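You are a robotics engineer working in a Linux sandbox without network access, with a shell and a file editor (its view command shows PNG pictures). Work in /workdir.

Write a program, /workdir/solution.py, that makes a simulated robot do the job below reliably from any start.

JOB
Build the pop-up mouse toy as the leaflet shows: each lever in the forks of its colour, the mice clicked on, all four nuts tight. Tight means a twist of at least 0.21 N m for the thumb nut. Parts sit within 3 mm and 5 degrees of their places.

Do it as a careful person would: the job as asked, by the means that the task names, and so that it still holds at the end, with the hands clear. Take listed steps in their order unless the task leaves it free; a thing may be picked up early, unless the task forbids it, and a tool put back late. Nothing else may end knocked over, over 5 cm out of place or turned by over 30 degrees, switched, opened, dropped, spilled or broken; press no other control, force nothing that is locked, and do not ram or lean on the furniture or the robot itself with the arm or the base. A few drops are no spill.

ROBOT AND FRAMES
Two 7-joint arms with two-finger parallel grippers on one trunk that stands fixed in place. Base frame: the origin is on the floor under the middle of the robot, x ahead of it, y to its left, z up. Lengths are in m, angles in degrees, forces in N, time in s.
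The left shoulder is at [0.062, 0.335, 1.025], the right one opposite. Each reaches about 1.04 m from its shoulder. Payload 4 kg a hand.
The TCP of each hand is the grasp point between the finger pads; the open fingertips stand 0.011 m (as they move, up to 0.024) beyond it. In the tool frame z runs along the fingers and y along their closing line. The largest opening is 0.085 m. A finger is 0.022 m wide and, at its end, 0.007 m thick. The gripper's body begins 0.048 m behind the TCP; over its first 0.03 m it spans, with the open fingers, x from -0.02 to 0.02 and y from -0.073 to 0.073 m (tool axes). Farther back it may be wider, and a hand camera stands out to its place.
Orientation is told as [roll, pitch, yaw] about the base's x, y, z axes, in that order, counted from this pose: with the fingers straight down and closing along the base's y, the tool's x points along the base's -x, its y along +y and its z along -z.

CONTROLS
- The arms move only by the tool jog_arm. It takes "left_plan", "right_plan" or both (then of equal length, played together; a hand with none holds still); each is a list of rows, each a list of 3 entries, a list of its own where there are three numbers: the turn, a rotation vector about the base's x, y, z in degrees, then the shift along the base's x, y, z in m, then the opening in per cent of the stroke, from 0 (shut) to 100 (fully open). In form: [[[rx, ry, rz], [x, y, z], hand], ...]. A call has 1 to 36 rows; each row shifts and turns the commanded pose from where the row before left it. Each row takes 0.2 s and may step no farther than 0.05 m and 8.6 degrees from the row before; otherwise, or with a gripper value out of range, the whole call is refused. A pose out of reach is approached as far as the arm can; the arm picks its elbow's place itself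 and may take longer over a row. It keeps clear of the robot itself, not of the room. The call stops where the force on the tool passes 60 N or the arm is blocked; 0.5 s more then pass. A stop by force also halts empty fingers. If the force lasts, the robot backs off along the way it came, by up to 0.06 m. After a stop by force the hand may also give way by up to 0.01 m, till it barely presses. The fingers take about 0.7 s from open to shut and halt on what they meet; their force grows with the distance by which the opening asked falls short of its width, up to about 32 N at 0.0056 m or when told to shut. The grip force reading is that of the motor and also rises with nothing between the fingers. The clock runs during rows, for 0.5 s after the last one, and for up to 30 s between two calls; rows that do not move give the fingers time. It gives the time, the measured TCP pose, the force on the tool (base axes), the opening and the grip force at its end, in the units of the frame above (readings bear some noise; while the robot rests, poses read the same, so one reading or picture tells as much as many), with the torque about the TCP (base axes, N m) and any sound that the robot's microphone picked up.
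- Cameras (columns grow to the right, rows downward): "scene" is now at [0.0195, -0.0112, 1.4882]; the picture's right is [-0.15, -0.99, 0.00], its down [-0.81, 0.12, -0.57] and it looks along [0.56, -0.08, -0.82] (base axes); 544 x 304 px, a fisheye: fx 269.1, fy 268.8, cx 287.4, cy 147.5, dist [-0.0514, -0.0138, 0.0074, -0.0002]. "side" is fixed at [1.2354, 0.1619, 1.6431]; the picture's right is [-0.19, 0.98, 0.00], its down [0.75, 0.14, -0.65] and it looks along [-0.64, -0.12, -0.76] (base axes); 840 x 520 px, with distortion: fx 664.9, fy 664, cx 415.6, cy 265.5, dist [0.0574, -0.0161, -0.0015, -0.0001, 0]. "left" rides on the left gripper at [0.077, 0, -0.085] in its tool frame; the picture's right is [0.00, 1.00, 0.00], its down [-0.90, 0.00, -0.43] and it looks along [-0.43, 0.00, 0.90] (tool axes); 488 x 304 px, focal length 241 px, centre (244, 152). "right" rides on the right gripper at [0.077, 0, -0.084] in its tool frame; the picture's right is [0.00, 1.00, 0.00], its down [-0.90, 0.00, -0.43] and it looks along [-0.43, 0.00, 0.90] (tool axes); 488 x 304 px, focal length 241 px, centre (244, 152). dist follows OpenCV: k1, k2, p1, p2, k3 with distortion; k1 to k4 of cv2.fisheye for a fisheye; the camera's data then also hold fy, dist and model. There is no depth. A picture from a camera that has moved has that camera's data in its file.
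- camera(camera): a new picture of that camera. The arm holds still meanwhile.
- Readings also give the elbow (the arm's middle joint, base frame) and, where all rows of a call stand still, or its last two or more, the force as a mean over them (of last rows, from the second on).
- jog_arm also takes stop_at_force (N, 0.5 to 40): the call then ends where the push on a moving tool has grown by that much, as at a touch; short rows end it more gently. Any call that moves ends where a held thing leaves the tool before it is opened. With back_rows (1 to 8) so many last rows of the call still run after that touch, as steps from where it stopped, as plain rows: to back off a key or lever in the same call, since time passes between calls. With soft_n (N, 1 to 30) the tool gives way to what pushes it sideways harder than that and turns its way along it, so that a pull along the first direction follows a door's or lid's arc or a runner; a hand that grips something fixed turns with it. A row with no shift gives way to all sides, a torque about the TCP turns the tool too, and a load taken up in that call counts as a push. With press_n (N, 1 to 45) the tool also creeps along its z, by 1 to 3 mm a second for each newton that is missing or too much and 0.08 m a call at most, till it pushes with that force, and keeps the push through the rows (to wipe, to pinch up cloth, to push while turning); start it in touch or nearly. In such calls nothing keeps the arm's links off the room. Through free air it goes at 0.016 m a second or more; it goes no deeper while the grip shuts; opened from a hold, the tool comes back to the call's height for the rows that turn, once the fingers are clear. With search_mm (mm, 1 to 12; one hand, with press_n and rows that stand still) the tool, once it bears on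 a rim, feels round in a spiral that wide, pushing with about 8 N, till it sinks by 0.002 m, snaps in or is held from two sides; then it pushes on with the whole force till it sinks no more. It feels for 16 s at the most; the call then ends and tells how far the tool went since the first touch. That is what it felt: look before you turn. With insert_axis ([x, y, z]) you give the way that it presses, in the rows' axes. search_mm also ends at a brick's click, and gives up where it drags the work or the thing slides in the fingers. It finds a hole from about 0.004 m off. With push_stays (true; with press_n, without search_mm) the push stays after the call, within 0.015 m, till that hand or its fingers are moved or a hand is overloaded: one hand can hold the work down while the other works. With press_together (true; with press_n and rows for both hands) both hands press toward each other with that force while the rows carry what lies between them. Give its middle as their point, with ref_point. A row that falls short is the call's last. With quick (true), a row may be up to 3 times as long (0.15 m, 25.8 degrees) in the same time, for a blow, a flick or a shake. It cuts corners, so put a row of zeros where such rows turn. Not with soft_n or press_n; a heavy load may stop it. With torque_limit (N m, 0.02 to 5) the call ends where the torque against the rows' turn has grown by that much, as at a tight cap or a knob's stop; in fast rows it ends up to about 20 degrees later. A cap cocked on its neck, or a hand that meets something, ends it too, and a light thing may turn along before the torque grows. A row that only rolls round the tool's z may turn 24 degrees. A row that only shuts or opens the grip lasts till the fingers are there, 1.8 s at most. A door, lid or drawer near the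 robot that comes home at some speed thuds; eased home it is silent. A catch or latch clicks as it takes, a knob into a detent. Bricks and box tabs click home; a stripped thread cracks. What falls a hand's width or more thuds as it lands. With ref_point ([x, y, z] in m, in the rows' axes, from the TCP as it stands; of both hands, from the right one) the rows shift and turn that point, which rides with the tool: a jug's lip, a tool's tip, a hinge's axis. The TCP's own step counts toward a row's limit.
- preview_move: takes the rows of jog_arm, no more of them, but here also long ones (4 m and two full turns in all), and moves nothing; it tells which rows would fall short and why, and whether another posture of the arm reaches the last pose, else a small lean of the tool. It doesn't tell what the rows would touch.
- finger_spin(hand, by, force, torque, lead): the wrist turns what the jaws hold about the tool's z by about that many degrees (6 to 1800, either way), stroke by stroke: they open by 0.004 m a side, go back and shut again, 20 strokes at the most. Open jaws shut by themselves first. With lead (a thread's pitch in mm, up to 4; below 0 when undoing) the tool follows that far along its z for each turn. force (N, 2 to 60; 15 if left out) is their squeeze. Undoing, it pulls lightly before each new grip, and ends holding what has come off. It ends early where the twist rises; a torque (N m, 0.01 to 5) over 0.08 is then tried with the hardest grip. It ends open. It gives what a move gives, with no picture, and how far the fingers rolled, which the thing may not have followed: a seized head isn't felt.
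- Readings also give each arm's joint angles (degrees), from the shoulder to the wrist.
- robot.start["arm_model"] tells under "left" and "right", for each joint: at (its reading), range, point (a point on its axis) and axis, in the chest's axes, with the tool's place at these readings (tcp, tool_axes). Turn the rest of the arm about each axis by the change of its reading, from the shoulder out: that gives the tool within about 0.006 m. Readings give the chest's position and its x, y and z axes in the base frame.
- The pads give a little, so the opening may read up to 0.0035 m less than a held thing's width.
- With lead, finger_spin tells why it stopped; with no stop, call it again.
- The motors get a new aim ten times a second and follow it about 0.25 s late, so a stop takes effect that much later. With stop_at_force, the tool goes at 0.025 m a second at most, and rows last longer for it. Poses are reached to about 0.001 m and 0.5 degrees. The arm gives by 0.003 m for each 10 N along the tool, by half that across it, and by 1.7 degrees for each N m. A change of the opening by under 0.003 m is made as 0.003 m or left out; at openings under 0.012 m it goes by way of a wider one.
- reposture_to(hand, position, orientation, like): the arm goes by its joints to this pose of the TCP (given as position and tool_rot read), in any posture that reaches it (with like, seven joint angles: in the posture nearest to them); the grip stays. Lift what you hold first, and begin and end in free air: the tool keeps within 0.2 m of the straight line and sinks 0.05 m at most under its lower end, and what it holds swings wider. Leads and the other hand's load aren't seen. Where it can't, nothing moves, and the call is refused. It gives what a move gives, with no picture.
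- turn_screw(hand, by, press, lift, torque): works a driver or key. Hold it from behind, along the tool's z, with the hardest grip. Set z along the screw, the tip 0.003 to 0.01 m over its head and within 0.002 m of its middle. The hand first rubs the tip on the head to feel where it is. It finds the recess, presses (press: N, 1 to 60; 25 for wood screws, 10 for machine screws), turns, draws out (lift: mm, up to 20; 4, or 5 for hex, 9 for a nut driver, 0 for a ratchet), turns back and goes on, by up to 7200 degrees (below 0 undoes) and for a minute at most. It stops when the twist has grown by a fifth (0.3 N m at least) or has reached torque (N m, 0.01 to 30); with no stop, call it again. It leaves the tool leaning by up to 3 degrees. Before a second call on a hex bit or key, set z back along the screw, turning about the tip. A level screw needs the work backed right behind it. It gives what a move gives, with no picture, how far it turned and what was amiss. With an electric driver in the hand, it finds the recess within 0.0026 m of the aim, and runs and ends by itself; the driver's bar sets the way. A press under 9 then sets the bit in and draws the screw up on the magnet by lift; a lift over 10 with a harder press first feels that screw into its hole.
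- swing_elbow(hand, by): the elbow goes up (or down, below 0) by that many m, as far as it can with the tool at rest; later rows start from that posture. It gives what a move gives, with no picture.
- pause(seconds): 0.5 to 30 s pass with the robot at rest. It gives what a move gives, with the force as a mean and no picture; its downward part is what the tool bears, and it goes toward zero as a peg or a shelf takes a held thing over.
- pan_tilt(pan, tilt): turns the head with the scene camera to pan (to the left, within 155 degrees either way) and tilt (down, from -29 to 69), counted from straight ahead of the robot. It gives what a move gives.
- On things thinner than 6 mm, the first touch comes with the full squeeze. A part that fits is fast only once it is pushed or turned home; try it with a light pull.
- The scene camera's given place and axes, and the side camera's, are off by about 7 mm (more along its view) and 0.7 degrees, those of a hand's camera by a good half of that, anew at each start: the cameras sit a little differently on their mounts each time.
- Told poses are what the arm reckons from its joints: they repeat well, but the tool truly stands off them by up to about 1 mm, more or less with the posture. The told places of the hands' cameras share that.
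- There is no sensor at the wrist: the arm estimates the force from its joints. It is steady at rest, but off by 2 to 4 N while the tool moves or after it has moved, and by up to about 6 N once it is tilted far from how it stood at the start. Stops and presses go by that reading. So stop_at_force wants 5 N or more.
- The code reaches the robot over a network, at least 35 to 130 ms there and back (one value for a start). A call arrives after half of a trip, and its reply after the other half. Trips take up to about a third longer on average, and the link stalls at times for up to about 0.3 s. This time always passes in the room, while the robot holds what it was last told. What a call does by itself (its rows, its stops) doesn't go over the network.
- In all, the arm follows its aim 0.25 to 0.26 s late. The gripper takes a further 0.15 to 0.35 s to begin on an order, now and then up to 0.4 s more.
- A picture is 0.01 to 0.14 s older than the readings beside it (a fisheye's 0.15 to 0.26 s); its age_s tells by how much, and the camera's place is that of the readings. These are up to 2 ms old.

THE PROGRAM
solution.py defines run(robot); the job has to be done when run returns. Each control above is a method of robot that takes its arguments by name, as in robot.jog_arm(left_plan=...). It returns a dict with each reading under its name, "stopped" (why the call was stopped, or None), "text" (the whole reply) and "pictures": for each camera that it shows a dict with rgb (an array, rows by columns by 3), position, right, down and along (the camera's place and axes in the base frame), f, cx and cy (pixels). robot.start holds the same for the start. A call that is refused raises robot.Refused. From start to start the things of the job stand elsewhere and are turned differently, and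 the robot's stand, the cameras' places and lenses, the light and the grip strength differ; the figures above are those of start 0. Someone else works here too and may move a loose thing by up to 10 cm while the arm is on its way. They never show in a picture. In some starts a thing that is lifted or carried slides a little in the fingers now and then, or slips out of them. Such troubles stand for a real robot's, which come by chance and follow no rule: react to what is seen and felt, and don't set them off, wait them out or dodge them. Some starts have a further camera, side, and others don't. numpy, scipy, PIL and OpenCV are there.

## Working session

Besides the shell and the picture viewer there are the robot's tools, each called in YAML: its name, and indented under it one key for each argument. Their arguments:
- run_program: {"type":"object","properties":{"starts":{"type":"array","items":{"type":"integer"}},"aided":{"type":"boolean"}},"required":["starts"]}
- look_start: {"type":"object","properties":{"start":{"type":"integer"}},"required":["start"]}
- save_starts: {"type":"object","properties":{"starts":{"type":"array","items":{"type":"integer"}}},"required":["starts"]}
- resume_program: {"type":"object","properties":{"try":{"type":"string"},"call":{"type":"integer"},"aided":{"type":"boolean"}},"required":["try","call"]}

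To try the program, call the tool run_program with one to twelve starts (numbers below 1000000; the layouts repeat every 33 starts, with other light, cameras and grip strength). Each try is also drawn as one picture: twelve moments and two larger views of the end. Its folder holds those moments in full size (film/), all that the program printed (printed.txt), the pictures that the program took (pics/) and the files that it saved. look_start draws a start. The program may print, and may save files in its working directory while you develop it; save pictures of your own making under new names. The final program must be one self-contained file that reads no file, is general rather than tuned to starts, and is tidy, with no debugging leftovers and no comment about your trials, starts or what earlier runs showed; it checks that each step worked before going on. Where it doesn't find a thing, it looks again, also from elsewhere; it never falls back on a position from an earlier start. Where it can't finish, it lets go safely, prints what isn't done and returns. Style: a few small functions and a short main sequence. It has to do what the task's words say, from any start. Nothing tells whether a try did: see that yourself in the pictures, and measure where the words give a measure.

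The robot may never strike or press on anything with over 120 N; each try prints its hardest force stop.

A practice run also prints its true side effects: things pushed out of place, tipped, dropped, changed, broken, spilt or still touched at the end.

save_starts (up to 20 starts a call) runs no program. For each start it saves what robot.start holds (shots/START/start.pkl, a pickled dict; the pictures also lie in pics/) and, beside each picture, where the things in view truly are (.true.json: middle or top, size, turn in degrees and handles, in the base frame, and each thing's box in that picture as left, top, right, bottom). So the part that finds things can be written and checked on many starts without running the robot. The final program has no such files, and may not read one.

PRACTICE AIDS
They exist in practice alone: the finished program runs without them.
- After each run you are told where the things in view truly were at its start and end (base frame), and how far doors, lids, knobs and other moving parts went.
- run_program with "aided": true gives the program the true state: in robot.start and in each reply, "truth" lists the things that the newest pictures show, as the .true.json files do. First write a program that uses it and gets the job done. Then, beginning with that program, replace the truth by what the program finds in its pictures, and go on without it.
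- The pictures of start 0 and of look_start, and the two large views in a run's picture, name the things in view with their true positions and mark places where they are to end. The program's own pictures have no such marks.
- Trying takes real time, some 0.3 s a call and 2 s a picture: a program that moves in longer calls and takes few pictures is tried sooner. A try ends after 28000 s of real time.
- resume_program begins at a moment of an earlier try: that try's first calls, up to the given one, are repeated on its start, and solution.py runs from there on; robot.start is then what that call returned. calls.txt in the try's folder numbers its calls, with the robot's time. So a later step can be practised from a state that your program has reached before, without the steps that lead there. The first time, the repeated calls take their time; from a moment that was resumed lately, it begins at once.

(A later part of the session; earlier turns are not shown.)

```bash
cd /workdir && cat src/f_bench.py
```

```text
# ---------------------------------------------------------------- the bench: what is where, and how to get at it
class Bench:
    def __init__(self, robot):
        self.arms = [Arm(robot, "left"), Arm(robot, "right")]
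        self.base, self.trays, self.leaflet = None, [], []
        self.loose, self.seated = [], {}
        self.clutter = None
        self.slide = np.zeros(3)  # how far the base has yet to be drawn
        self.shunned = []  # tool poses at which something went wrong

    @property
    def things(self):
        return [*self.leaflet, *self.trays, *filter(None, [self.base]), *self.seated.values(), *self.loose]

    def screens(self, thing, view):
        return screens([t for t in self.things if t is not thing], thing.shape, thing.pose, [view])

    def use(self, arm):
        for other in self.arms:
            if other is not arm:
                other.park()

    def set_base(self, T):
        for thing in self.seated.values():
            thing.pose = T @ inv(self.base.pose) @ thing.pose
        self.base = Thing(BASE, T)

    def survey(self):
        """Looks over the whole table and finds all that is not yet built in."""
        views = []
        for arm in self.arms:
            self.use(arm)
            views += arm.sweep()
        top, before = Map(views, (0.34, -0.7), (1.02, 0.7)), self.things
        self.loose = []

        def find(kind, count, known):
            return top.find(kind, count, known, [t.pose for t in before if t.kind is kind and t not in self.seated.values()])

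        self.leaflet = find(LEAFLET, 1, []) or self.leaflet
        for leaflet in self.leaflet:
            leaflet.shape = LEAFLET_ROOM
        trays = find(RACK, 1, [])
        self.trays = trays + find(TRAY, 1, trays)
        bases = find(BASE, 1, self.leaflet)
        if not bases or len(self.trays) < 2:
            raise Mishap("the base or a tray is not to be seen")
        self.set_base(bases[0].pose)
        for kind in (BOARD, *LEVERS, NUT, SPACER, MOUSE):
            count = sum(seat.kind is kind and seat not in self.seated for step in STEPS for seat in step)
            self.loose += find(kind, count, self.things) if count else []
        self.clutter = cKDTree(top.clutter(self.things))

    def floor(self, points):
        """The height of the table or of a tray's floor under the points."""
        on_tray = [(np.abs(moved(inv(tray.pose), points)[..., :2]) < (0.145, 0.135)).all(-1) for tray in self.trays]
        return TABLE + 5 * MM * np.any(on_tray, 0)

    def obstacles(self, *without):
        return cKDTree(np.vstack([t.cloud for t in self.things if t not in without]))

    def clearance(self, T, opening, obstacles):
        """How far the hand at this pose stays from the table and the obstacles."""
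        solid = hand_solid(round(opening))
        corners = moved(T, solid.corners)
        points = moved(inv(T), obstacles.data[obstacles.query_ball_point(moved(T, (0, 0, -0.07)), 0.15)])
        close = points[(np.abs(points[:, 1]) < 0.085) & (points[:, 2] < 0.035)]
        return min((corners[:, 2] - self.floor(corners)).min() + 2 * MM, solid.distance(close).min(initial=0.02))

    def risk(self, T, hold, obstacles):
        """The cost of the hand's nearness to things at this pose."""
        room = self.clearance(T, hold.width + 6, obstacles)
        if room < 1.5 * MM:
            return np.inf
        shunned = sum(norm((T - S)[:3, 3]) < 0.015 and norm(turn_between(T, S)) < 25 for S in self.shunned)
        near_clutter = self.clutter.query(moved(T, hand_solid(hold.width + 6).corners))[0].min() < 0.008
        return max(6 - room / MM, 0) ** 2 / 8 + 2 * shunned + 2 * near_clutter

    def site(self):
        """Points over the ground that the toy needs, on its way and at its end."""
        ground = moved(self.base.pose, box(np.linspace(-105, 69, 19), np.linspace(-120, 120, 25), [0]))
        return cKDTree(np.vstack([ground + k * self.slide for k in (0, 0.5, 1)])[:, :2])

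    def stops(self, part, attitudes):
        """Free poses, within the ground that the trays span, where a part can be set down for a while."""
        span = ConvexHull(np.vstack([t.cloud[:, :2] for t in self.trays]))
        spots = box(range(340, 1020, 4), range(-700, 700, 4), [0])
        points = self.obstacles(part).data
        busy = cKDTree(points[points[:, 2] > TABLE + 8 * MM, :2])
        room = np.min([busy.query(spots[:, :2], distance_upper_bound=0.05)[0].clip(0, 0.05), self.site().query(spots[:, :2])[0] - 0.02,
                       0.02 - (spots[:, :2] @ span.equations[:, :2].T + span.equations[:, 2]).max(1)], 0)
        free, poses = spots[room > 0.015], []
        for T in (part.kind.resting(turn @ A, np.zeros(3)) for A in attitudes for turn in circle(30)):
            cells = (free[:, None, :2] + moved(T, part.shape.cloud[::len(part.shape.cloud) // 40])[:, :2] - spots[0, :2]) / (4 * MM)
            least = sample(room.reshape(170, 350).astype(np.float32), cells[..., ::-1]).min(1)
            merit = np.where(least > 0.012, least.clip(0, 0.035) - 0.05 * free[:, 0], -np.inf)
            for _ in range(12):
                if np.isfinite(merit.max(initial=-np.inf)):
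                    spot = free[merit.argmax()]
                    merit[norm(free - spot, axis=1) < 0.05] = -np.inf
                    poses.append(shifted(T, spot + UP * self.floor(spot)))
        return poses

    def plan(self, part, goals=None, lean=60):
        """The first move of the cheapest chain that takes a part to one of the goals, or else to any free spot."""
        kind, obstacles = part.kind, self.obstacles(part)
        starts = stances(part)
        upright = self.stops(part, [pose()]) if kind not in (BASE, BOARD) else []
        lying = self.stops(part, [aim for aim, _ in starts]) if angle(part.pose[:3, 2], UP) > 45 and kind not in LEVERS else []
        stops, ends = (upright + lying, goals) if goals else (lying, upright)
        nodes = np.array([aim for aim, _ in starts] + stops + ends)
        first, last = len(starts), len(starts) + len(stops)
        tools, rough = nodes[:, None] @ kind.tools, np.array([hold.rough for hold in kind.holds])
        cost = np.array([arm.effort(tools) for arm in self.arms]) + rough
        cost[:, angle(tools[..., :3, 2], -UP) > np.where(np.arange(len(nodes)) < last, 56, lean)[:, None]] = np.inf
        cost[:, last:, rough > 0] += np.inf if goals else 0
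        cost[:, :first] += [norm((tools[:first] - arm.aim)[..., :3, :], axis=(-1, -2)) / 3 for arm in self.arms]
        cost[:, :first] += np.array([norm(turn_between(aim, part.pose)) / 20 * (kind in LEVERS) for aim, _ in starts])[:, None]
        checked = set()
        while True:
            chain = cheapest_chain(cost, first, last)
            if not chain:
                raise Mishap(f"no way to move the {kind.name}")
            fresh = {(node, hold) for _, start, end, hold in chain for node in (start, end)} - checked
            if not fresh:
                arm, start, end, hold = chain[0]
                return Move(self.arms[arm], kind.holds[hold].width, tools[start, hold], starts[start][1], nodes[end], tools[end, hold], end >= last)
            for node, hold in fresh:
                cost[:, node, hold] += self.risk(tools[node, hold], kind.holds[hold], obstacles)
            checked |= fresh


Move = namedtuple("Move", "arm width pick held target put final")


def cheapest_chain(cost, first, last, toll=5.0):
    """Moves (arm, from, to, hold) from a node before first to one from last on; cost is by arm, node and hold."""
    togo = np.where(np.arange(cost.shape[1]) < last, np.inf, 0)
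    for _ in range(4):
        put = cost + togo[:, None]
        pick = cost + put.min(1)[:, None]
        togo[first:last] = pick[:, first:last].min((0, 2)) + toll
    chain, node = [], pick[:, :first].min((0, 2)).argmin()
    while node < last and np.isfinite(pick[:, node].min()):
        arm, hold = np.unravel_index(pick[:, node].argmin(), pick[:, node].shape)
        chain.append((arm, node, put[arm, :, hold].argmin(), hold))
        node = chain[-1][2]
    return chain


def stances(part):
    """Pairs of poses: one to aim a grip at, and the one that the part has once the fingers have shut."""
    T, kind = part.pose, part.kind
    tilt = angle(T[:3, 2], UP)
    if kind in LEVERS:
        roll = np.degrees(np.arctan2(T[2, 1], T[2, 2]))
        return [(P, P) for P in (T @ pose(x=-np.clip(roll, -most, most)) for most in ((0, 10, 20, 30) if abs(roll) > 3 else (3,)))]
    if kind is MOUSE and tilt > 30:
        waist = pose(moved(T, mm(0, 0, 10)), z=heading(T[:3, 2]))
        return [(waist @ pose(y=min(tilt, 80)) @ pose(mm(0, 0, -10)), waist @ pose(y=tilt) @ pose(mm(0, 0, -10)))]
    if kind is SPACER and tilt > 30:
        ends = [pose(T[:3, 3], z=heading(end), y=angle(end, UP)) for end in (T[:3, 2], -T[:3, 2])]
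        return [(P @ pose(mm(0, 0, 9), y=-5) @ pose(mm(0, 0, -9)), P) for P in ends]
    return [(T, T)]
```

```bash
cd /workdir && cat src/g_job.py; cat dev/hooks.py dev/lg.sh
```

```text
# ---------------------------------------------------------------- looking closely
def levelled(T):
    return pose(T[:3, 3], z=heading(T[:3, 0]))


def see_base(bench, view):
    """Finds the base anew in a close view."""
    guess = levelled(bench.base.pose)
    guess[2, 3] = TABLE
    others = bench.screens(bench.base, view)
    seen = settle(BASE, [guess], [view], others, play=2)
    if seen.score < SURE:
        raise Mishap("the base has moved")
    bench.set_base(seen.pose)


def see_part(bench, part, view):
    """Finds a loose part anew in a close view, flat on its floor if the view allows that."""
    kind, floor = part.kind, bench.floor(part.middle)
    others = bench.screens(part, view)
    guesses = [part.pose] + [kind.resting(T, np.r_[part.middle[:2], floor]) for T in kind.rests if kind is MOUSE]
    seen = settle(kind, guesses, [view], others, lift=1)
    flat = levelled(seen.pose) if angle(seen.pose[:3, 2], UP) < 9 else seen.pose
    flat = kind.resting(flat, np.r_[seen.middle[:2], floor])
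    if abs((flat - seen.pose)[2, 3]) < 4 * MM:
        sight = seen.middle - view.eye
        flat = shifted(flat, sight * [1, 1, 0] * (flat - seen.pose)[2, 3] / sight[2])
        flat = fit(kind.shape, flat, [view], (3, 3, 0.1, 0.3, 0.3, 5), others, (2, 1.5, 1.2))
        score = likeness(kind.shape, flat, [view], others)[0]
        if score > seen.score - 0.03:
            seen = Thing(kind, flat, score)
    if seen.score < SURE:
        raise Mishap(f"the {kind.name} is not where it was")
    part.pose = seen.pose


def see_held(arm, view):
    """Measures how the part sits in the fingers."""
    part, tool = arm.held, arm.tool
    roll = 4 if part.kind is MOUSE else 0.7
    about, axes = moved(tool, mm(0, 0, 18)), tool[:3, :3]
    starts = [shifted(turned(part.pose, axes[:, 1] * pitch, about), -UP * sag * MM) for sag, pitch in product((0, 3, 6), (0, -6, 6))]
    fits = [fit(part.shape, T, [view], (1, 0.5, 1, 0.7, 1.5, roll), about=about, axes=axes) for T in starts]
    scores = [likeness(part.shape, T, [view])[0] - 0.02 * (k > 0) for k, T in enumerate(fits)]
    if max(scores) < SURE:
        raise Mishap(f"the {part.kind.name} sits askew in the fingers")
    part.pose = fits[np.argmax(scores)]
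    arm.hold = inv(part.pose) @ tool


# ---------------------------------------------------------------- taking and setting down
def perch(bench, arm, T):
    """A pose over T from which the open hand can look without touching anything."""
    obstacles = bench.obstacles()
    for height in np.arange(0.05, 0.15, 0.01):
        P = arm.raised(T, height)
        if bench.clearance(P, 85, obstacles) > 0.012 - 1e-6 or height > 0.135:
            return P


def elbow_room(bench, part, T, width):
    """The opening with which the fingers pass a part and keep off its neighbours."""
    obstacles = bench.obstacles(part)
    room = min(bench.clearance(T, width + 6, obstacles), 3 * MM) - 0.3 * MM
    return max(opening for opening in range(width + 6, width + 15, 2) if bench.clearance(T, opening, obstacles) > room)


def take(bench, part, goals=None, lean=60):
    """Looks at a part and grips it; gives the move that it was gripped for."""
    move = bench.plan(part, goals, lean)
    for _ in range(4):
        arm, aimed = move.arm, move.pick
        bench.use(arm)
        arm.opening = 85
        bench.shunned.append(aimed)
        arm.travel(perch(bench, arm, aimed))
        see_part(bench, part, arm.look())
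        bench.shunned.pop()
        move = bench.plan(part, goals, lean)
        if move.arm is arm and norm((move.pick - aimed)[:3, 3]) < 0.025 and norm(turn_between(aimed, move.pick)) < 35:
            break
    else:
        raise Mishap(f"no steady view of the {part.kind.name}")
    grip(bench, arm, part, move.pick, move.width)
    arm.held, arm.hold, arm.origin = part, inv(move.held) @ move.pick, move.pick
    return move


def grip(bench, arm, part, T, width):
    bench.shunned.append(T)
    arm.opening, arm.width = elbow_room(bench, part, T, width), width
    arm.move(arm.raised(T, max((arm.aim - T)[2, 3], 0.03)), rest=3)
    arm.move(shifted(T, UP * 0.025), step=0.02)
    if arm.move(T, step=0.004, stop_at_force=7):
        if (arm.tool - T)[2, 3] > 3 * MM:
            raise Mishap(f"the fingers met something beside the {part.kind.name}")
        arm.rise(1.5 * MM)
    arm.set_opening(0)
    if not -5 < arm.gap - width < 3.5:
        raise Mishap(f"the fingers missed the {part.kind.name}")
    bench.shunned.pop()


def carry(arm, T):
    arm.travel(T)
    if arm.gap < arm.width - 6:
        raise Mishap(f"the {arm.held.kind.name} slipped out")


def let_go(bench, arm):
    part, arm.held = arm.held, None
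    arm.set_opening(elbow_room(bench, part, arm.tool, arm.width))
    arm.rise(0.035)


def set_down(bench, arm, target, T):
    """Sets the held part on a free spot, with the tool near T."""
    part = arm.held
    bottom = moved(T @ inv(arm.hold), part.shape.corners)[:, 2].min()
    T = shifted(T, UP * (bench.floor(target[:3, 3]) + 0.3 * MM - bottom))
    carry(arm, arm.raised(T, 0.03))
    if arm.move(T, step=0.003, stop_at_force=6):
        arm.rise(1 * MM)
    let_go(bench, arm)
    part.pose = target


def put_aside(bench, part):
    move = None
    while not (move and move.final):
        move = take(bench, part)
        set_down(bench, move.arm, move.target, move.put)


# ---------------------------------------------------------------- the steps of the leaflet
def seat_poses(bench, seat):
    place = bench.seated[seat.on].pose @ inv(seat.on.pose) if seat.on else bench.base.pose
    return [place @ seat.pose @ turn for turn in seat.turns]


def make_room(bench):
    """Clears the toy's ground, and draws the base near enough for the hands to stand upright over its studs."""
    def reached(shift):
        def easy(seat, arms):
            tools = np.array([shifted(T, shift + UP * seat.entry) for T in seat_poses(bench, seat)])[:, None] @ seat.kind.tools
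            tools = tools[angle(tools[..., :3, 2], -UP) < 3]
            return min(arm.effort(tools, 0.035).min() for arm in arms) < 1.8
        return all(easy(seat, bench.arms) for seat in STEPS[4]) and easy(STEPS[3][0], bench.arms[1:])

    shifts = [mm(-x, 0, 0) for x in range(0, 180, 5)]
    bench.slide = next((shift for shift in shifts if reached(shift)), shifts[-1])
    if bench.slide.any():
        bench.slide += mm(-8, 0, 0)
    for part in sorted(bench.loose, key=lambda part: -part.middle[2]):
        margin = 0.004 if part.kind in (*LEVERS, BOARD) else 0.018
        behind = moved(inv(bench.base.pose), part.middle)[0] > 0.07 and bench.slide[0] < -0.02
        if bench.site().query(part.cloud[:, :2])[0].min() < margin and not behind and part.kind is not BOARD:
            put_aside(bench, part)
    if bench.slide.any():
        draw_base(bench)


def draw_base(bench):
    move = bench.plan(bench.base, [shifted(bench.base.pose, bench.slide)])
    arm, hold = move.arm, inv(bench.base.pose) @ move.pick
    bench.use(arm)
    arm.opening = 85
    arm.travel(arm.aloft(move.pick))
    see_base(bench, arm.look())
    grip(bench, arm, bench.base, bench.base.pose @ hold, move.width)
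    arm.move(shifted(arm.aim, bench.slide), step=0.008, rest=1)
    bench.set_base(levelled(arm.tool @ inv(hold)))
    arm.set_opening(move.width + 6)
    arm.move(arm.aloft(arm.aim), step=0.02)
    arm.set_opening(85)
    see_base(bench, arm.look())
    bench.slide = np.zeros(3)


def line_up(bench, arm, seat, target):
    """Brings the held part over its seat by sight; gives the tool's pose for the seated part."""
    local = inv(bench.base.pose) @ target
    carry(arm, arm.aloft(shifted(target @ arm.hold, UP * (seat.entry + 0.012))))
    for _ in range(3):
        view = arm.look()
        see_held(arm, view)
        see_base(bench, view)
        T = bench.base.pose @ local @ arm.hold
        hover = shifted(T, UP * (seat.entry + 0.012))
        if norm((hover - arm.tool)[:3, 3]) < 0.012:
            break
        arm.move(hover, step=0.02, rest=1)
    return T


def lower(arm, seat, T, force):
    """Lowers the held part into its seat, feeling for it if it catches; gives how far it stays short."""
    arm.move(shifted(T, UP * (seat.entry + 0.004)), step=0.01, rest=1)
    arm.move(shifted(T, -UP * MM), step=0.002 if seat.entry < 0.03 else 0.004, stop_at_force=force)
    return (arm.tool - T)[2, 3]


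def fit_lever(bench, arm, seat, T):
    lower(arm, seat, T, 6)


def fit_mouse(bench, arm, seat, T):
    lower(arm, seat, T, 8)
    arm.follow([], rest=20, press_n=40, insert_axis=[0, 0, -1])


def fit_spacer(bench, arm, seat, T):
    lower(arm, seat, T, 9)


def fit_board(bench, arm, seat, T):
    lower(arm, seat, T, 8)


def fit_nut(bench, arm, seat, T):
    lower(arm, seat, T, 6)
    for _ in range(4):
        if arm.call("finger_spin", hand=arm.side, by=1800, lead=1.25, torque=0.3):
            break
    arm.aim = arm.tool


def misfit(bench, part, seat):
    """How far a part is from its seat: across and up (mm), and turned (degrees)."""
    off = [inv(T) @ part.pose for T in seat_poses(bench, seat)]
    turn = angle(off[0][:3, 2], UP) if len(off) > 2 else min(norm(turn_between(np.eye(4), T)) for T in off)
    return norm(off[0][:2, 3]) / MM, off[0][2, 3] / MM, turn


def see_seated(bench, part, seat, view):
    see_base(bench, view)
    part.pose = min(seat_poses(bench, seat), key=lambda T: norm(T - part.pose))
    others = bench.screens(part, view)
    seen = settle(part.kind, [shifted(part.pose, UP * k * seat.entry) for k in (0, 0.5, 1)], [view], others, play=1.5, lift=1.5)
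    part.pose = seen.pose
    if seen.score < SURE:
        raise Mishap(f"the {seat.name} is not to be seen in its place")
    return misfit(bench, part, seat)


def build(bench, seat, fitter):
    """Brings a part of the right kind to a seat and fits it there."""
    parts = [part for part in bench.loose if part.kind is seat.kind]
    if not parts:
        raise Mishap(f"no {seat.kind.name} is to be seen")
    part = min(parts, key=lambda part: norm(part.middle - moved(bench.base.pose, seat.pose[:3, 3])))
    if part.kind is MOUSE and angle(part.pose[:3, 2], UP) > 30:
        put_aside(bench, part)
    for _ in range(4):
        move = take(bench, part, seat_poses(bench, seat), seat.lean)
        if move.final:
            break
        set_down(bench, move.arm, move.target, move.put)
    else:
        raise Mishap(f"the {seat.kind.name} does not come right")
    arm = move.arm
    fitter(bench, arm, seat, line_up(bench, arm, seat, move.target))
    let_go(bench, arm)
    arm.opening = 85
    arm.move(perch(bench, arm, shifted(arm.aim, -UP * 0.035)), rest=3)
    see_seated(bench, part, seat, arm.look())
    bench.loose.remove(part)
    bench.seated[seat] = part


def assemble(bench):
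    make_room(bench)
    for step, fitter in zip(STEPS, (fit_lever, fit_mouse, fit_spacer, fit_board, fit_nut)):
        for seat in step:
            if seat not in bench.seated:
                build(bench, seat, fitter)


def clear_hands(bench):
    """Puts back what a hand still holds, and takes both hands home."""
    for arm in sorted(bench.arms, key=lambda arm: -norm(arm.aim - arm.home)):
        if arm.held and arm.gap > arm.width - 6:
            set_down(bench, arm, arm.origin @ inv(arm.hold), arm.origin)
        arm.held = None
        arm.set_opening(max(arm.opening, arm.width + 6))
        arm.straighten()


def run(robot):
    bench = Bench(robot)
    for _ in range(6):
        try:
            clear_hands(bench)
            bench.survey()
            assemble(bench)
            break
        except (Mishap, robot.Refused) as trouble:
            print(f"Starting over from the last good step: {trouble}.")
    clear_hands(bench)
    undone = [seat.name for step in STEPS for seat in step if seat not in bench.seated]
    print("Not fitted: " + ", ".join(undone) if undone else "The toy is built.")


# ======================= development hooks (not in the final program)
import pickle, base64, time, traceback, sys
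_LOG = open('log.txt', 'w'); _REC = []; _N = dict(call=0, pic=0, t=0.0, truth=None); _STATES = {}
_KINDS = {k.name: k for k in [BASE, *LEVERS, MOUSE, SPACER, BOARD, NUT, RACK, TRAY, LEAFLET]}
_SEATS = {s.name: s for st in STEPS for s in st}
def _log(*a): print(*a, file=_LOG, flush=True)
def _f(v, n=1): return '[' + ' '.join(f'{x:.{n}f}' for x in v) + ']'
def _six(T): return _f(np.r_[T[:3, 3] * 1000, Rotation.from_matrix(T[:3, :3]).as_euler('xyz', degrees=True)])
class _Proxy:
    def __init__(s, r): s.r = r; s.start = r.start; s.Refused = r.Refused
    def __getattr__(s, name):
        def f(**o):
            _N['call'] += 1
            try: r = getattr(s.r, name)(**o)
            except s.r.Refused as e: _log(f"  #{_N['call']} {name} REFUSED {e}"); raise
            _N['t'] = r.get('t', _N['t'])
            if name == 'camera':
                _N['pic'] += 1; _N['truth'] = r.get('truth'); _REC.append(('pic', _N['call'], {k: v for k, v in r['pictures'][o['camera']].items() if k != 'rgb'}, r.get('truth')))
                return r
            side = o.get('hand') or ('left' if 'left_plan' in o else 'right'); plan = o.get(side + '_plan')
            op = {k: v for k, v in o.items() if not k.endswith('_plan') and k not in ('hand', 'position', 'orientation', 'like')}
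            txt = ' | '.join(l for l in r['text'].split('\n') if not l.startswith(('left_', 'right_', 't:', 'chest', 'head', 'truth')))[:400]
            _log(f"  #{_N['call']} t{_N['t']:.0f} {name[:6]} {side[0]} {len(plan) if plan else ''} {op or ''} p{_f(np.array(r[side+'_position'])*1000)} r{_f(r[side+'_tool_rot'])} F{_f(r[side+'_wrist_force'])} M{_f(r[side+'_moment'],2)} g{r[side+'_finger_gap']*1000:.1f} q{_f(r[side+'_joint angles'],0)} {('STOP ' + str(r['stopped'])) if r['stopped'] else ''} {txt if op or r['stopped'] or 'ound' in txt else ''}")
            return r
        return f
def _snap(b):
    return dict(things=[(t.kind.name, t.pose.copy(), next((s.name for s, p in b.seated.items() if p is t), None)) for t in b.things],
                arms=[(a.fix, a.gains, a.aim.copy(), a.opening, a.reading if False else None) for a in b.arms], slide=b.slide.copy(), call=_N['call'])
def _restore(b, st, clutter=None):
    b.leaflet, b.trays, b.loose, b.seated = [], [], [], {}
    for n, T, seat in st['things']:
        t = Thing(_KINDS[n], T)
        if t.kind is LEAFLET: t.shape = LEAFLET_ROOM; b.leaflet.append(t)
        elif t.kind in (RACK, TRAY): b.trays.append(t)
        elif t.kind is BASE: b.base = t
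        elif seat: b.seated[_SEATS[seat]] = t
        else: b.loose.append(t)
    for a, (fix, gains, aim, opening, _) in zip(b.arms, st['arms']): a.fix, a.gains, a.aim, a.opening = fix, gains, aim, opening
    b.slide = st['slide']; b.clutter = cKDTree(np.zeros((1, 3)) if clutter is None or not len(clutter) else clutter)
def _vs(thing):
    n = {'base': 'toy base', 'mouse': 'mouse head', 'spacer': 'wooden spacer', 'board': 'cheese board', 'nut': 'thumb nut'}.get(thing.kind.name, thing.kind.name.replace('lever', 'paddle lever'))
    c = [t for t in _N['truth'] or [] if t['name'] == n]
    if not c: return ''
    t = min(c, key=lambda t: norm(np.array(t['centre']) - thing.middle))
    return f"err{_f((thing.middle - t['centre']) * 1000)} yaw{wrap(heading(thing.pose[:3, 0]) - 90 - t['yaw']):.1f} tilt {angle(thing.pose[:3, 2], UP):.1f}/{t['tilt']}"
_B = [None]
def _wrap(name, before=None, after=None, owner=None):
    f = getattr(owner, name) if owner else globals()[name]
    def g(*a, **k):
        x = before(*a, **k) if before else None; t0 = time.process_time()
        try: r = f(*a, **k)
        except Mishap as e: _log(f'!! {name}: {type(e).__name__} {e}'); raise
        if after: after(r, x, time.process_time() - t0, *a, **k)
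        return r
    setattr(owner, name, g) if owner else globals().__setitem__(name, g)
def _d(A, B): return f"d{_f((B - A)[:3, 3] * 1000)}{_f(turn_between(A, B))}"
_wrap('__init__', after=lambda r, x, dt, b, robot: _B.__setitem__(0, b), owner=Bench)
_wrap('look', after=lambda v, x, dt, a: _REC.append(('look', _N['call'], a.side, a.tool, a.gap, _snap(_B[0]), a.held and _B[0].things.index(a.held), a.hold)), owner=Arm)
_wrap('view', after=lambda v, x, dt, a, p, tool: _REC.append(('view', _N['call'], a.side, tool, a.gap, v.frame, a.gains, list(p['position']))), owner=Arm)
_wrap('survey', before=lambda b: _log('== survey'), after=lambda r, x, dt, b: _log(f'survey {dt:.0f}s', '; '.join(f'{t.kind.name} {t.score:.2f} {_six(t.pose)}' for t in b.things)), owner=Bench)
_wrap('plan', after=lambda m, x, dt, b, part, *a: _log(f"plan {dt:.1f}s {part.kind.name} {m.arm.side} w{m.width} pick {_six(m.pick)} lean {angle(m.pick[:3,2],-UP):.0f} put {_six(m.put)} lean {angle(m.put[:3,2],-UP):.0f} final {m.final}"), owner=Bench)
_wrap('settle', after=lambda r, x, dt, kind, g, views, *a, **k: len(views) == 1 and _log(f'    settle {kind.name} {r.score:.2f} {dt:.1f}s'))
_wrap('see_base', before=lambda b, v: b.base.pose, after=lambda r, x, dt, b, v: _log(f'see_base {_six(b.base.pose)} {_d(x, b.base.pose)} {_vs(b.base)}'))
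_wrap('see_part', before=lambda b, p, v: p.pose, after=lambda r, x, dt, b, p, v: _log(f'see_part {p.kind.name} {_six(p.pose)} {_d(x, p.pose)} {_vs(p)}'))
_wrap('see_held', before=lambda a, v: a.held.pose, after=lambda r, x, dt, a, v: _log(f'see_held {_six(a.held.pose)} {_d(x, a.held.pose)} score {likeness(a.held.shape, a.held.pose, [v])[0]:.2f} {_vs(a.held)}'))
_wrap('see_seated', after=lambda r, x, dt, b, p, s, v: _log(f'see_seated {s.name} {_six(inv(b.base.pose @ s.pose) @ p.pose)} misfit {_f(r)} {_vs(p)}'))
def _mark(b, name):
    _STATES[_N['call']] = (_snap(b), b.clutter.data); _log(f"== {name} (state at call {_N['call']}, t{_N['t']:.0f})")
_wrap('build', before=lambda b, s, *a: _mark(b, s.name))
_wrap('make_room', before=lambda b: _mark(b, 'make_room'))
for _n in ('clear_hands', 'take', 'grip', 'set_down', 'line_up', 'let_go', 'draw_base'): _wrap(_n, before=lambda *a, _n=_n, **k: _log('-', _n))
_run = run
def run(robot):
    try:
        if RESUME:
            st, cl, lk = pickle.loads(base64.b64decode(RESUME)); _N['call'] = st['call']
            b = Bench(_Proxy(robot)); _restore(b, st, cl)
            rd = robot.pause(seconds=0.5); _N['call'] += 1
            for a in b.arms:
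                a.reading = rd
                if lk and a.side == lk[0] and lk[3] is not None: a.held, a.hold, a.width, a.origin = b.things[lk[3]], lk[4], round(lk[2]), None
            resume(b)
        else: _run(_Proxy(robot))
    except BaseException: _log(traceback.format_exc()); print(traceback.format_exc()[-200:])
    finally: pickle.dump((_REC, _STATES), open('rec.pkl', 'wb')); _log(f"END t{_N['t']:.0f} calls {_N['call']} pics {_N['pic']} cpu {time.process_time():.0f}")
def resume(bench):
    global Bench
    cls = Bench; Bench = lambda robot: bench
    ch, sv = clear_hands, cls.survey
    def once(b): globals()['clear_hands'] = ch
    def once2(): del bench.survey
    globals()['clear_hands'] = once; bench.survey = once2
    _run(bench.arms[0].robot)
#!/bin/bash
# lg.sh RUN [from-pattern] : short log
f=$(ls -d /workdir/runs/$1* | head -1)/log.txt
sed -n "/${2:-==}/,\$p" $f | grep -v '^  File\|^    [a-z~^ ]*[(~^:]' | sed 's/left joints allow.*\]//; s/right joints allow.*\]//' | cut -c1-${W:-230}
```

```bash
cd /workdir; ls runs; ls dev; cat dev/rec.py
```

```text
002_start1
004_start0
005_start2
006_start30
007_start99
008_start100
008_start101
008_start104
008_start107
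008_start110
008_start119
008_start122
008_start123
008_start125
008_start128
008_start129
008_start131
009_start101
010_start101
011_start100
011_start101
011_start104
012_start104
013_start104
ba.py
base.py
bias.py
bias2.py
build.sh
cal2.npy
cal2b.npy
crop.py
fing.py
fingE.npy
fingW.npy
hooks.py
lg.sh
lib.py
m1.py
m2.py
measure.py
mont.py
old_geom.py
ortho.py
q1.py
q2.py
q3.py
q4.py
q5.py
q6.py
q7.py
q8.py
q9.py
rec.py
refine.py
surv.py
tab.py
up.py
world100.pkl
world101.pkl
world104.pkl
world107.pkl
world110.pkl
world119.pkl
world122.pkl
world123.pkl
world125.pkl
world128.pkl
world129.pkl
world131.pkl
from lib import *
import lib
KINDS={k.name:k for k in [BASE,*LEVERS,MOUSE,SPACER,BOARD,NUT,RACK,TRAY,LEAFLET]}
SEATS={s.name:s for st in STEPS for s in st}
class R: start=pickle.load(open('/workdir/shots/0/start.pkl','rb'))
def rundir(r): return glob.glob(f'/workdir/runs/{r}')[0] if '_' in r else glob.glob(f'/workdir/runs/{int(r):03d}_*')[0]
def restore(st):
    b=Bench(R)
    for n,T,seat in st['things']:
        t=Thing(KINDS[n],T)
        if t.kind is LEAFLET: t.shape=LEAFLET_ROOM; b.leaflet.append(t)
        elif t.kind in(RACK,TRAY): b.trays.append(t)
        elif t.kind is BASE: b.base=t
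        elif seat: b.seated[SEATS[seat]]=t
        else: b.loose.append(t)
    for a,(fix,gains,aim,opening,_) in zip(b.arms,st['arms']): a.fix,a.gains,a.aim,a.opening=fix,gains,aim,opening
    b.slide=st['slide']; b.clutter=cKDTree(np.zeros((1,3))); return b
class Run:
    def __init__(s,r):
        s.dir=rundir(r); s.rec,s.states=pickle.load(open(s.dir+'/rec.pkl','rb'))
        s.pics={e[1]:e for e in s.rec if e[0]=='pic'}; s.looks={e[1]:e for e in s.rec if e[0]=='look'}
    def picture(s,call):
        fs=sorted(glob.glob(f'{s.dir}/pics/*.png'),key=lambda f:int(os.path.basename(f).split('_')[0]))[-len(s.pics):]; f=fs[sorted(s.pics).index(call)]; return dict(s.pics[call][2],rgb=cv2.imread(f)[...,::-1].copy())
    def look(s,call):
        _,_,side,tool,gap,snap,held,hold=s.looks[call]; b=restore(snap); arm=b.arms[side=='right']
        rot=Rotation.from_matrix((tool@pose(y=180))[:3,:3]).as_euler('xyz',degrees=True)
        arm.reading={f'{side}_position':tool[:3,3],f'{side}_tool_rot':rot,f'{side}_finger_gap':gap/1000}
        if held is not None: arm.held,arm.hold=b.things[held],hold
        return b,arm,arm.view(s.picture(call),tool)
    def truth(s,call): return s.pics[call][3] or []
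if __name__=='__main__':
    # rec.py out run call... : overlays of the things as believed before each look
    r=Run(sys.argv[2]); ims=[]
    for c in map(int,sys.argv[3:]):
        b,arm,v=r.look(c); z=float(os.environ.get('Z',1.3))
        I=cv2.resize(v.rgb[...,::-1].astype(np.uint8),None,fx=z,fy=z,interpolation=cv2.INTER_CUBIC)
        if not os.environ.get('RAW'):
          for t in b.things:
            if t.kind in(RACK,TRAY,LEAFLET): continue
            P,n=v.outline(t.shape,t.pose,b.screens(t,v)); q=v.project(P); way,w=v.nearest_edges(q,n,1.5) if len(q) else (np.zeros(0),np.zeros(0))
            for p,o in zip((q+.5)*z,(abs(way)<.8)&(w>.3)): cv2.circle(I,(int(p[0]),int(p[1])),0,(0,255,0) if o else (255,0,255),-1)
        cv2.putText(I,str(c),(3,14),0,.5,(0,0,255),1); ims.append(I)
    n=int(os.environ.get('C',2))
    while len(ims)%n and len(ims)>1: ims.append(np.zeros_like(ims[0]))
    cv2.imwrite(sys.argv[1],np.vstack([np.hstack(ims[i:i+n]) for i in range(0,len(ims),n)]))
```

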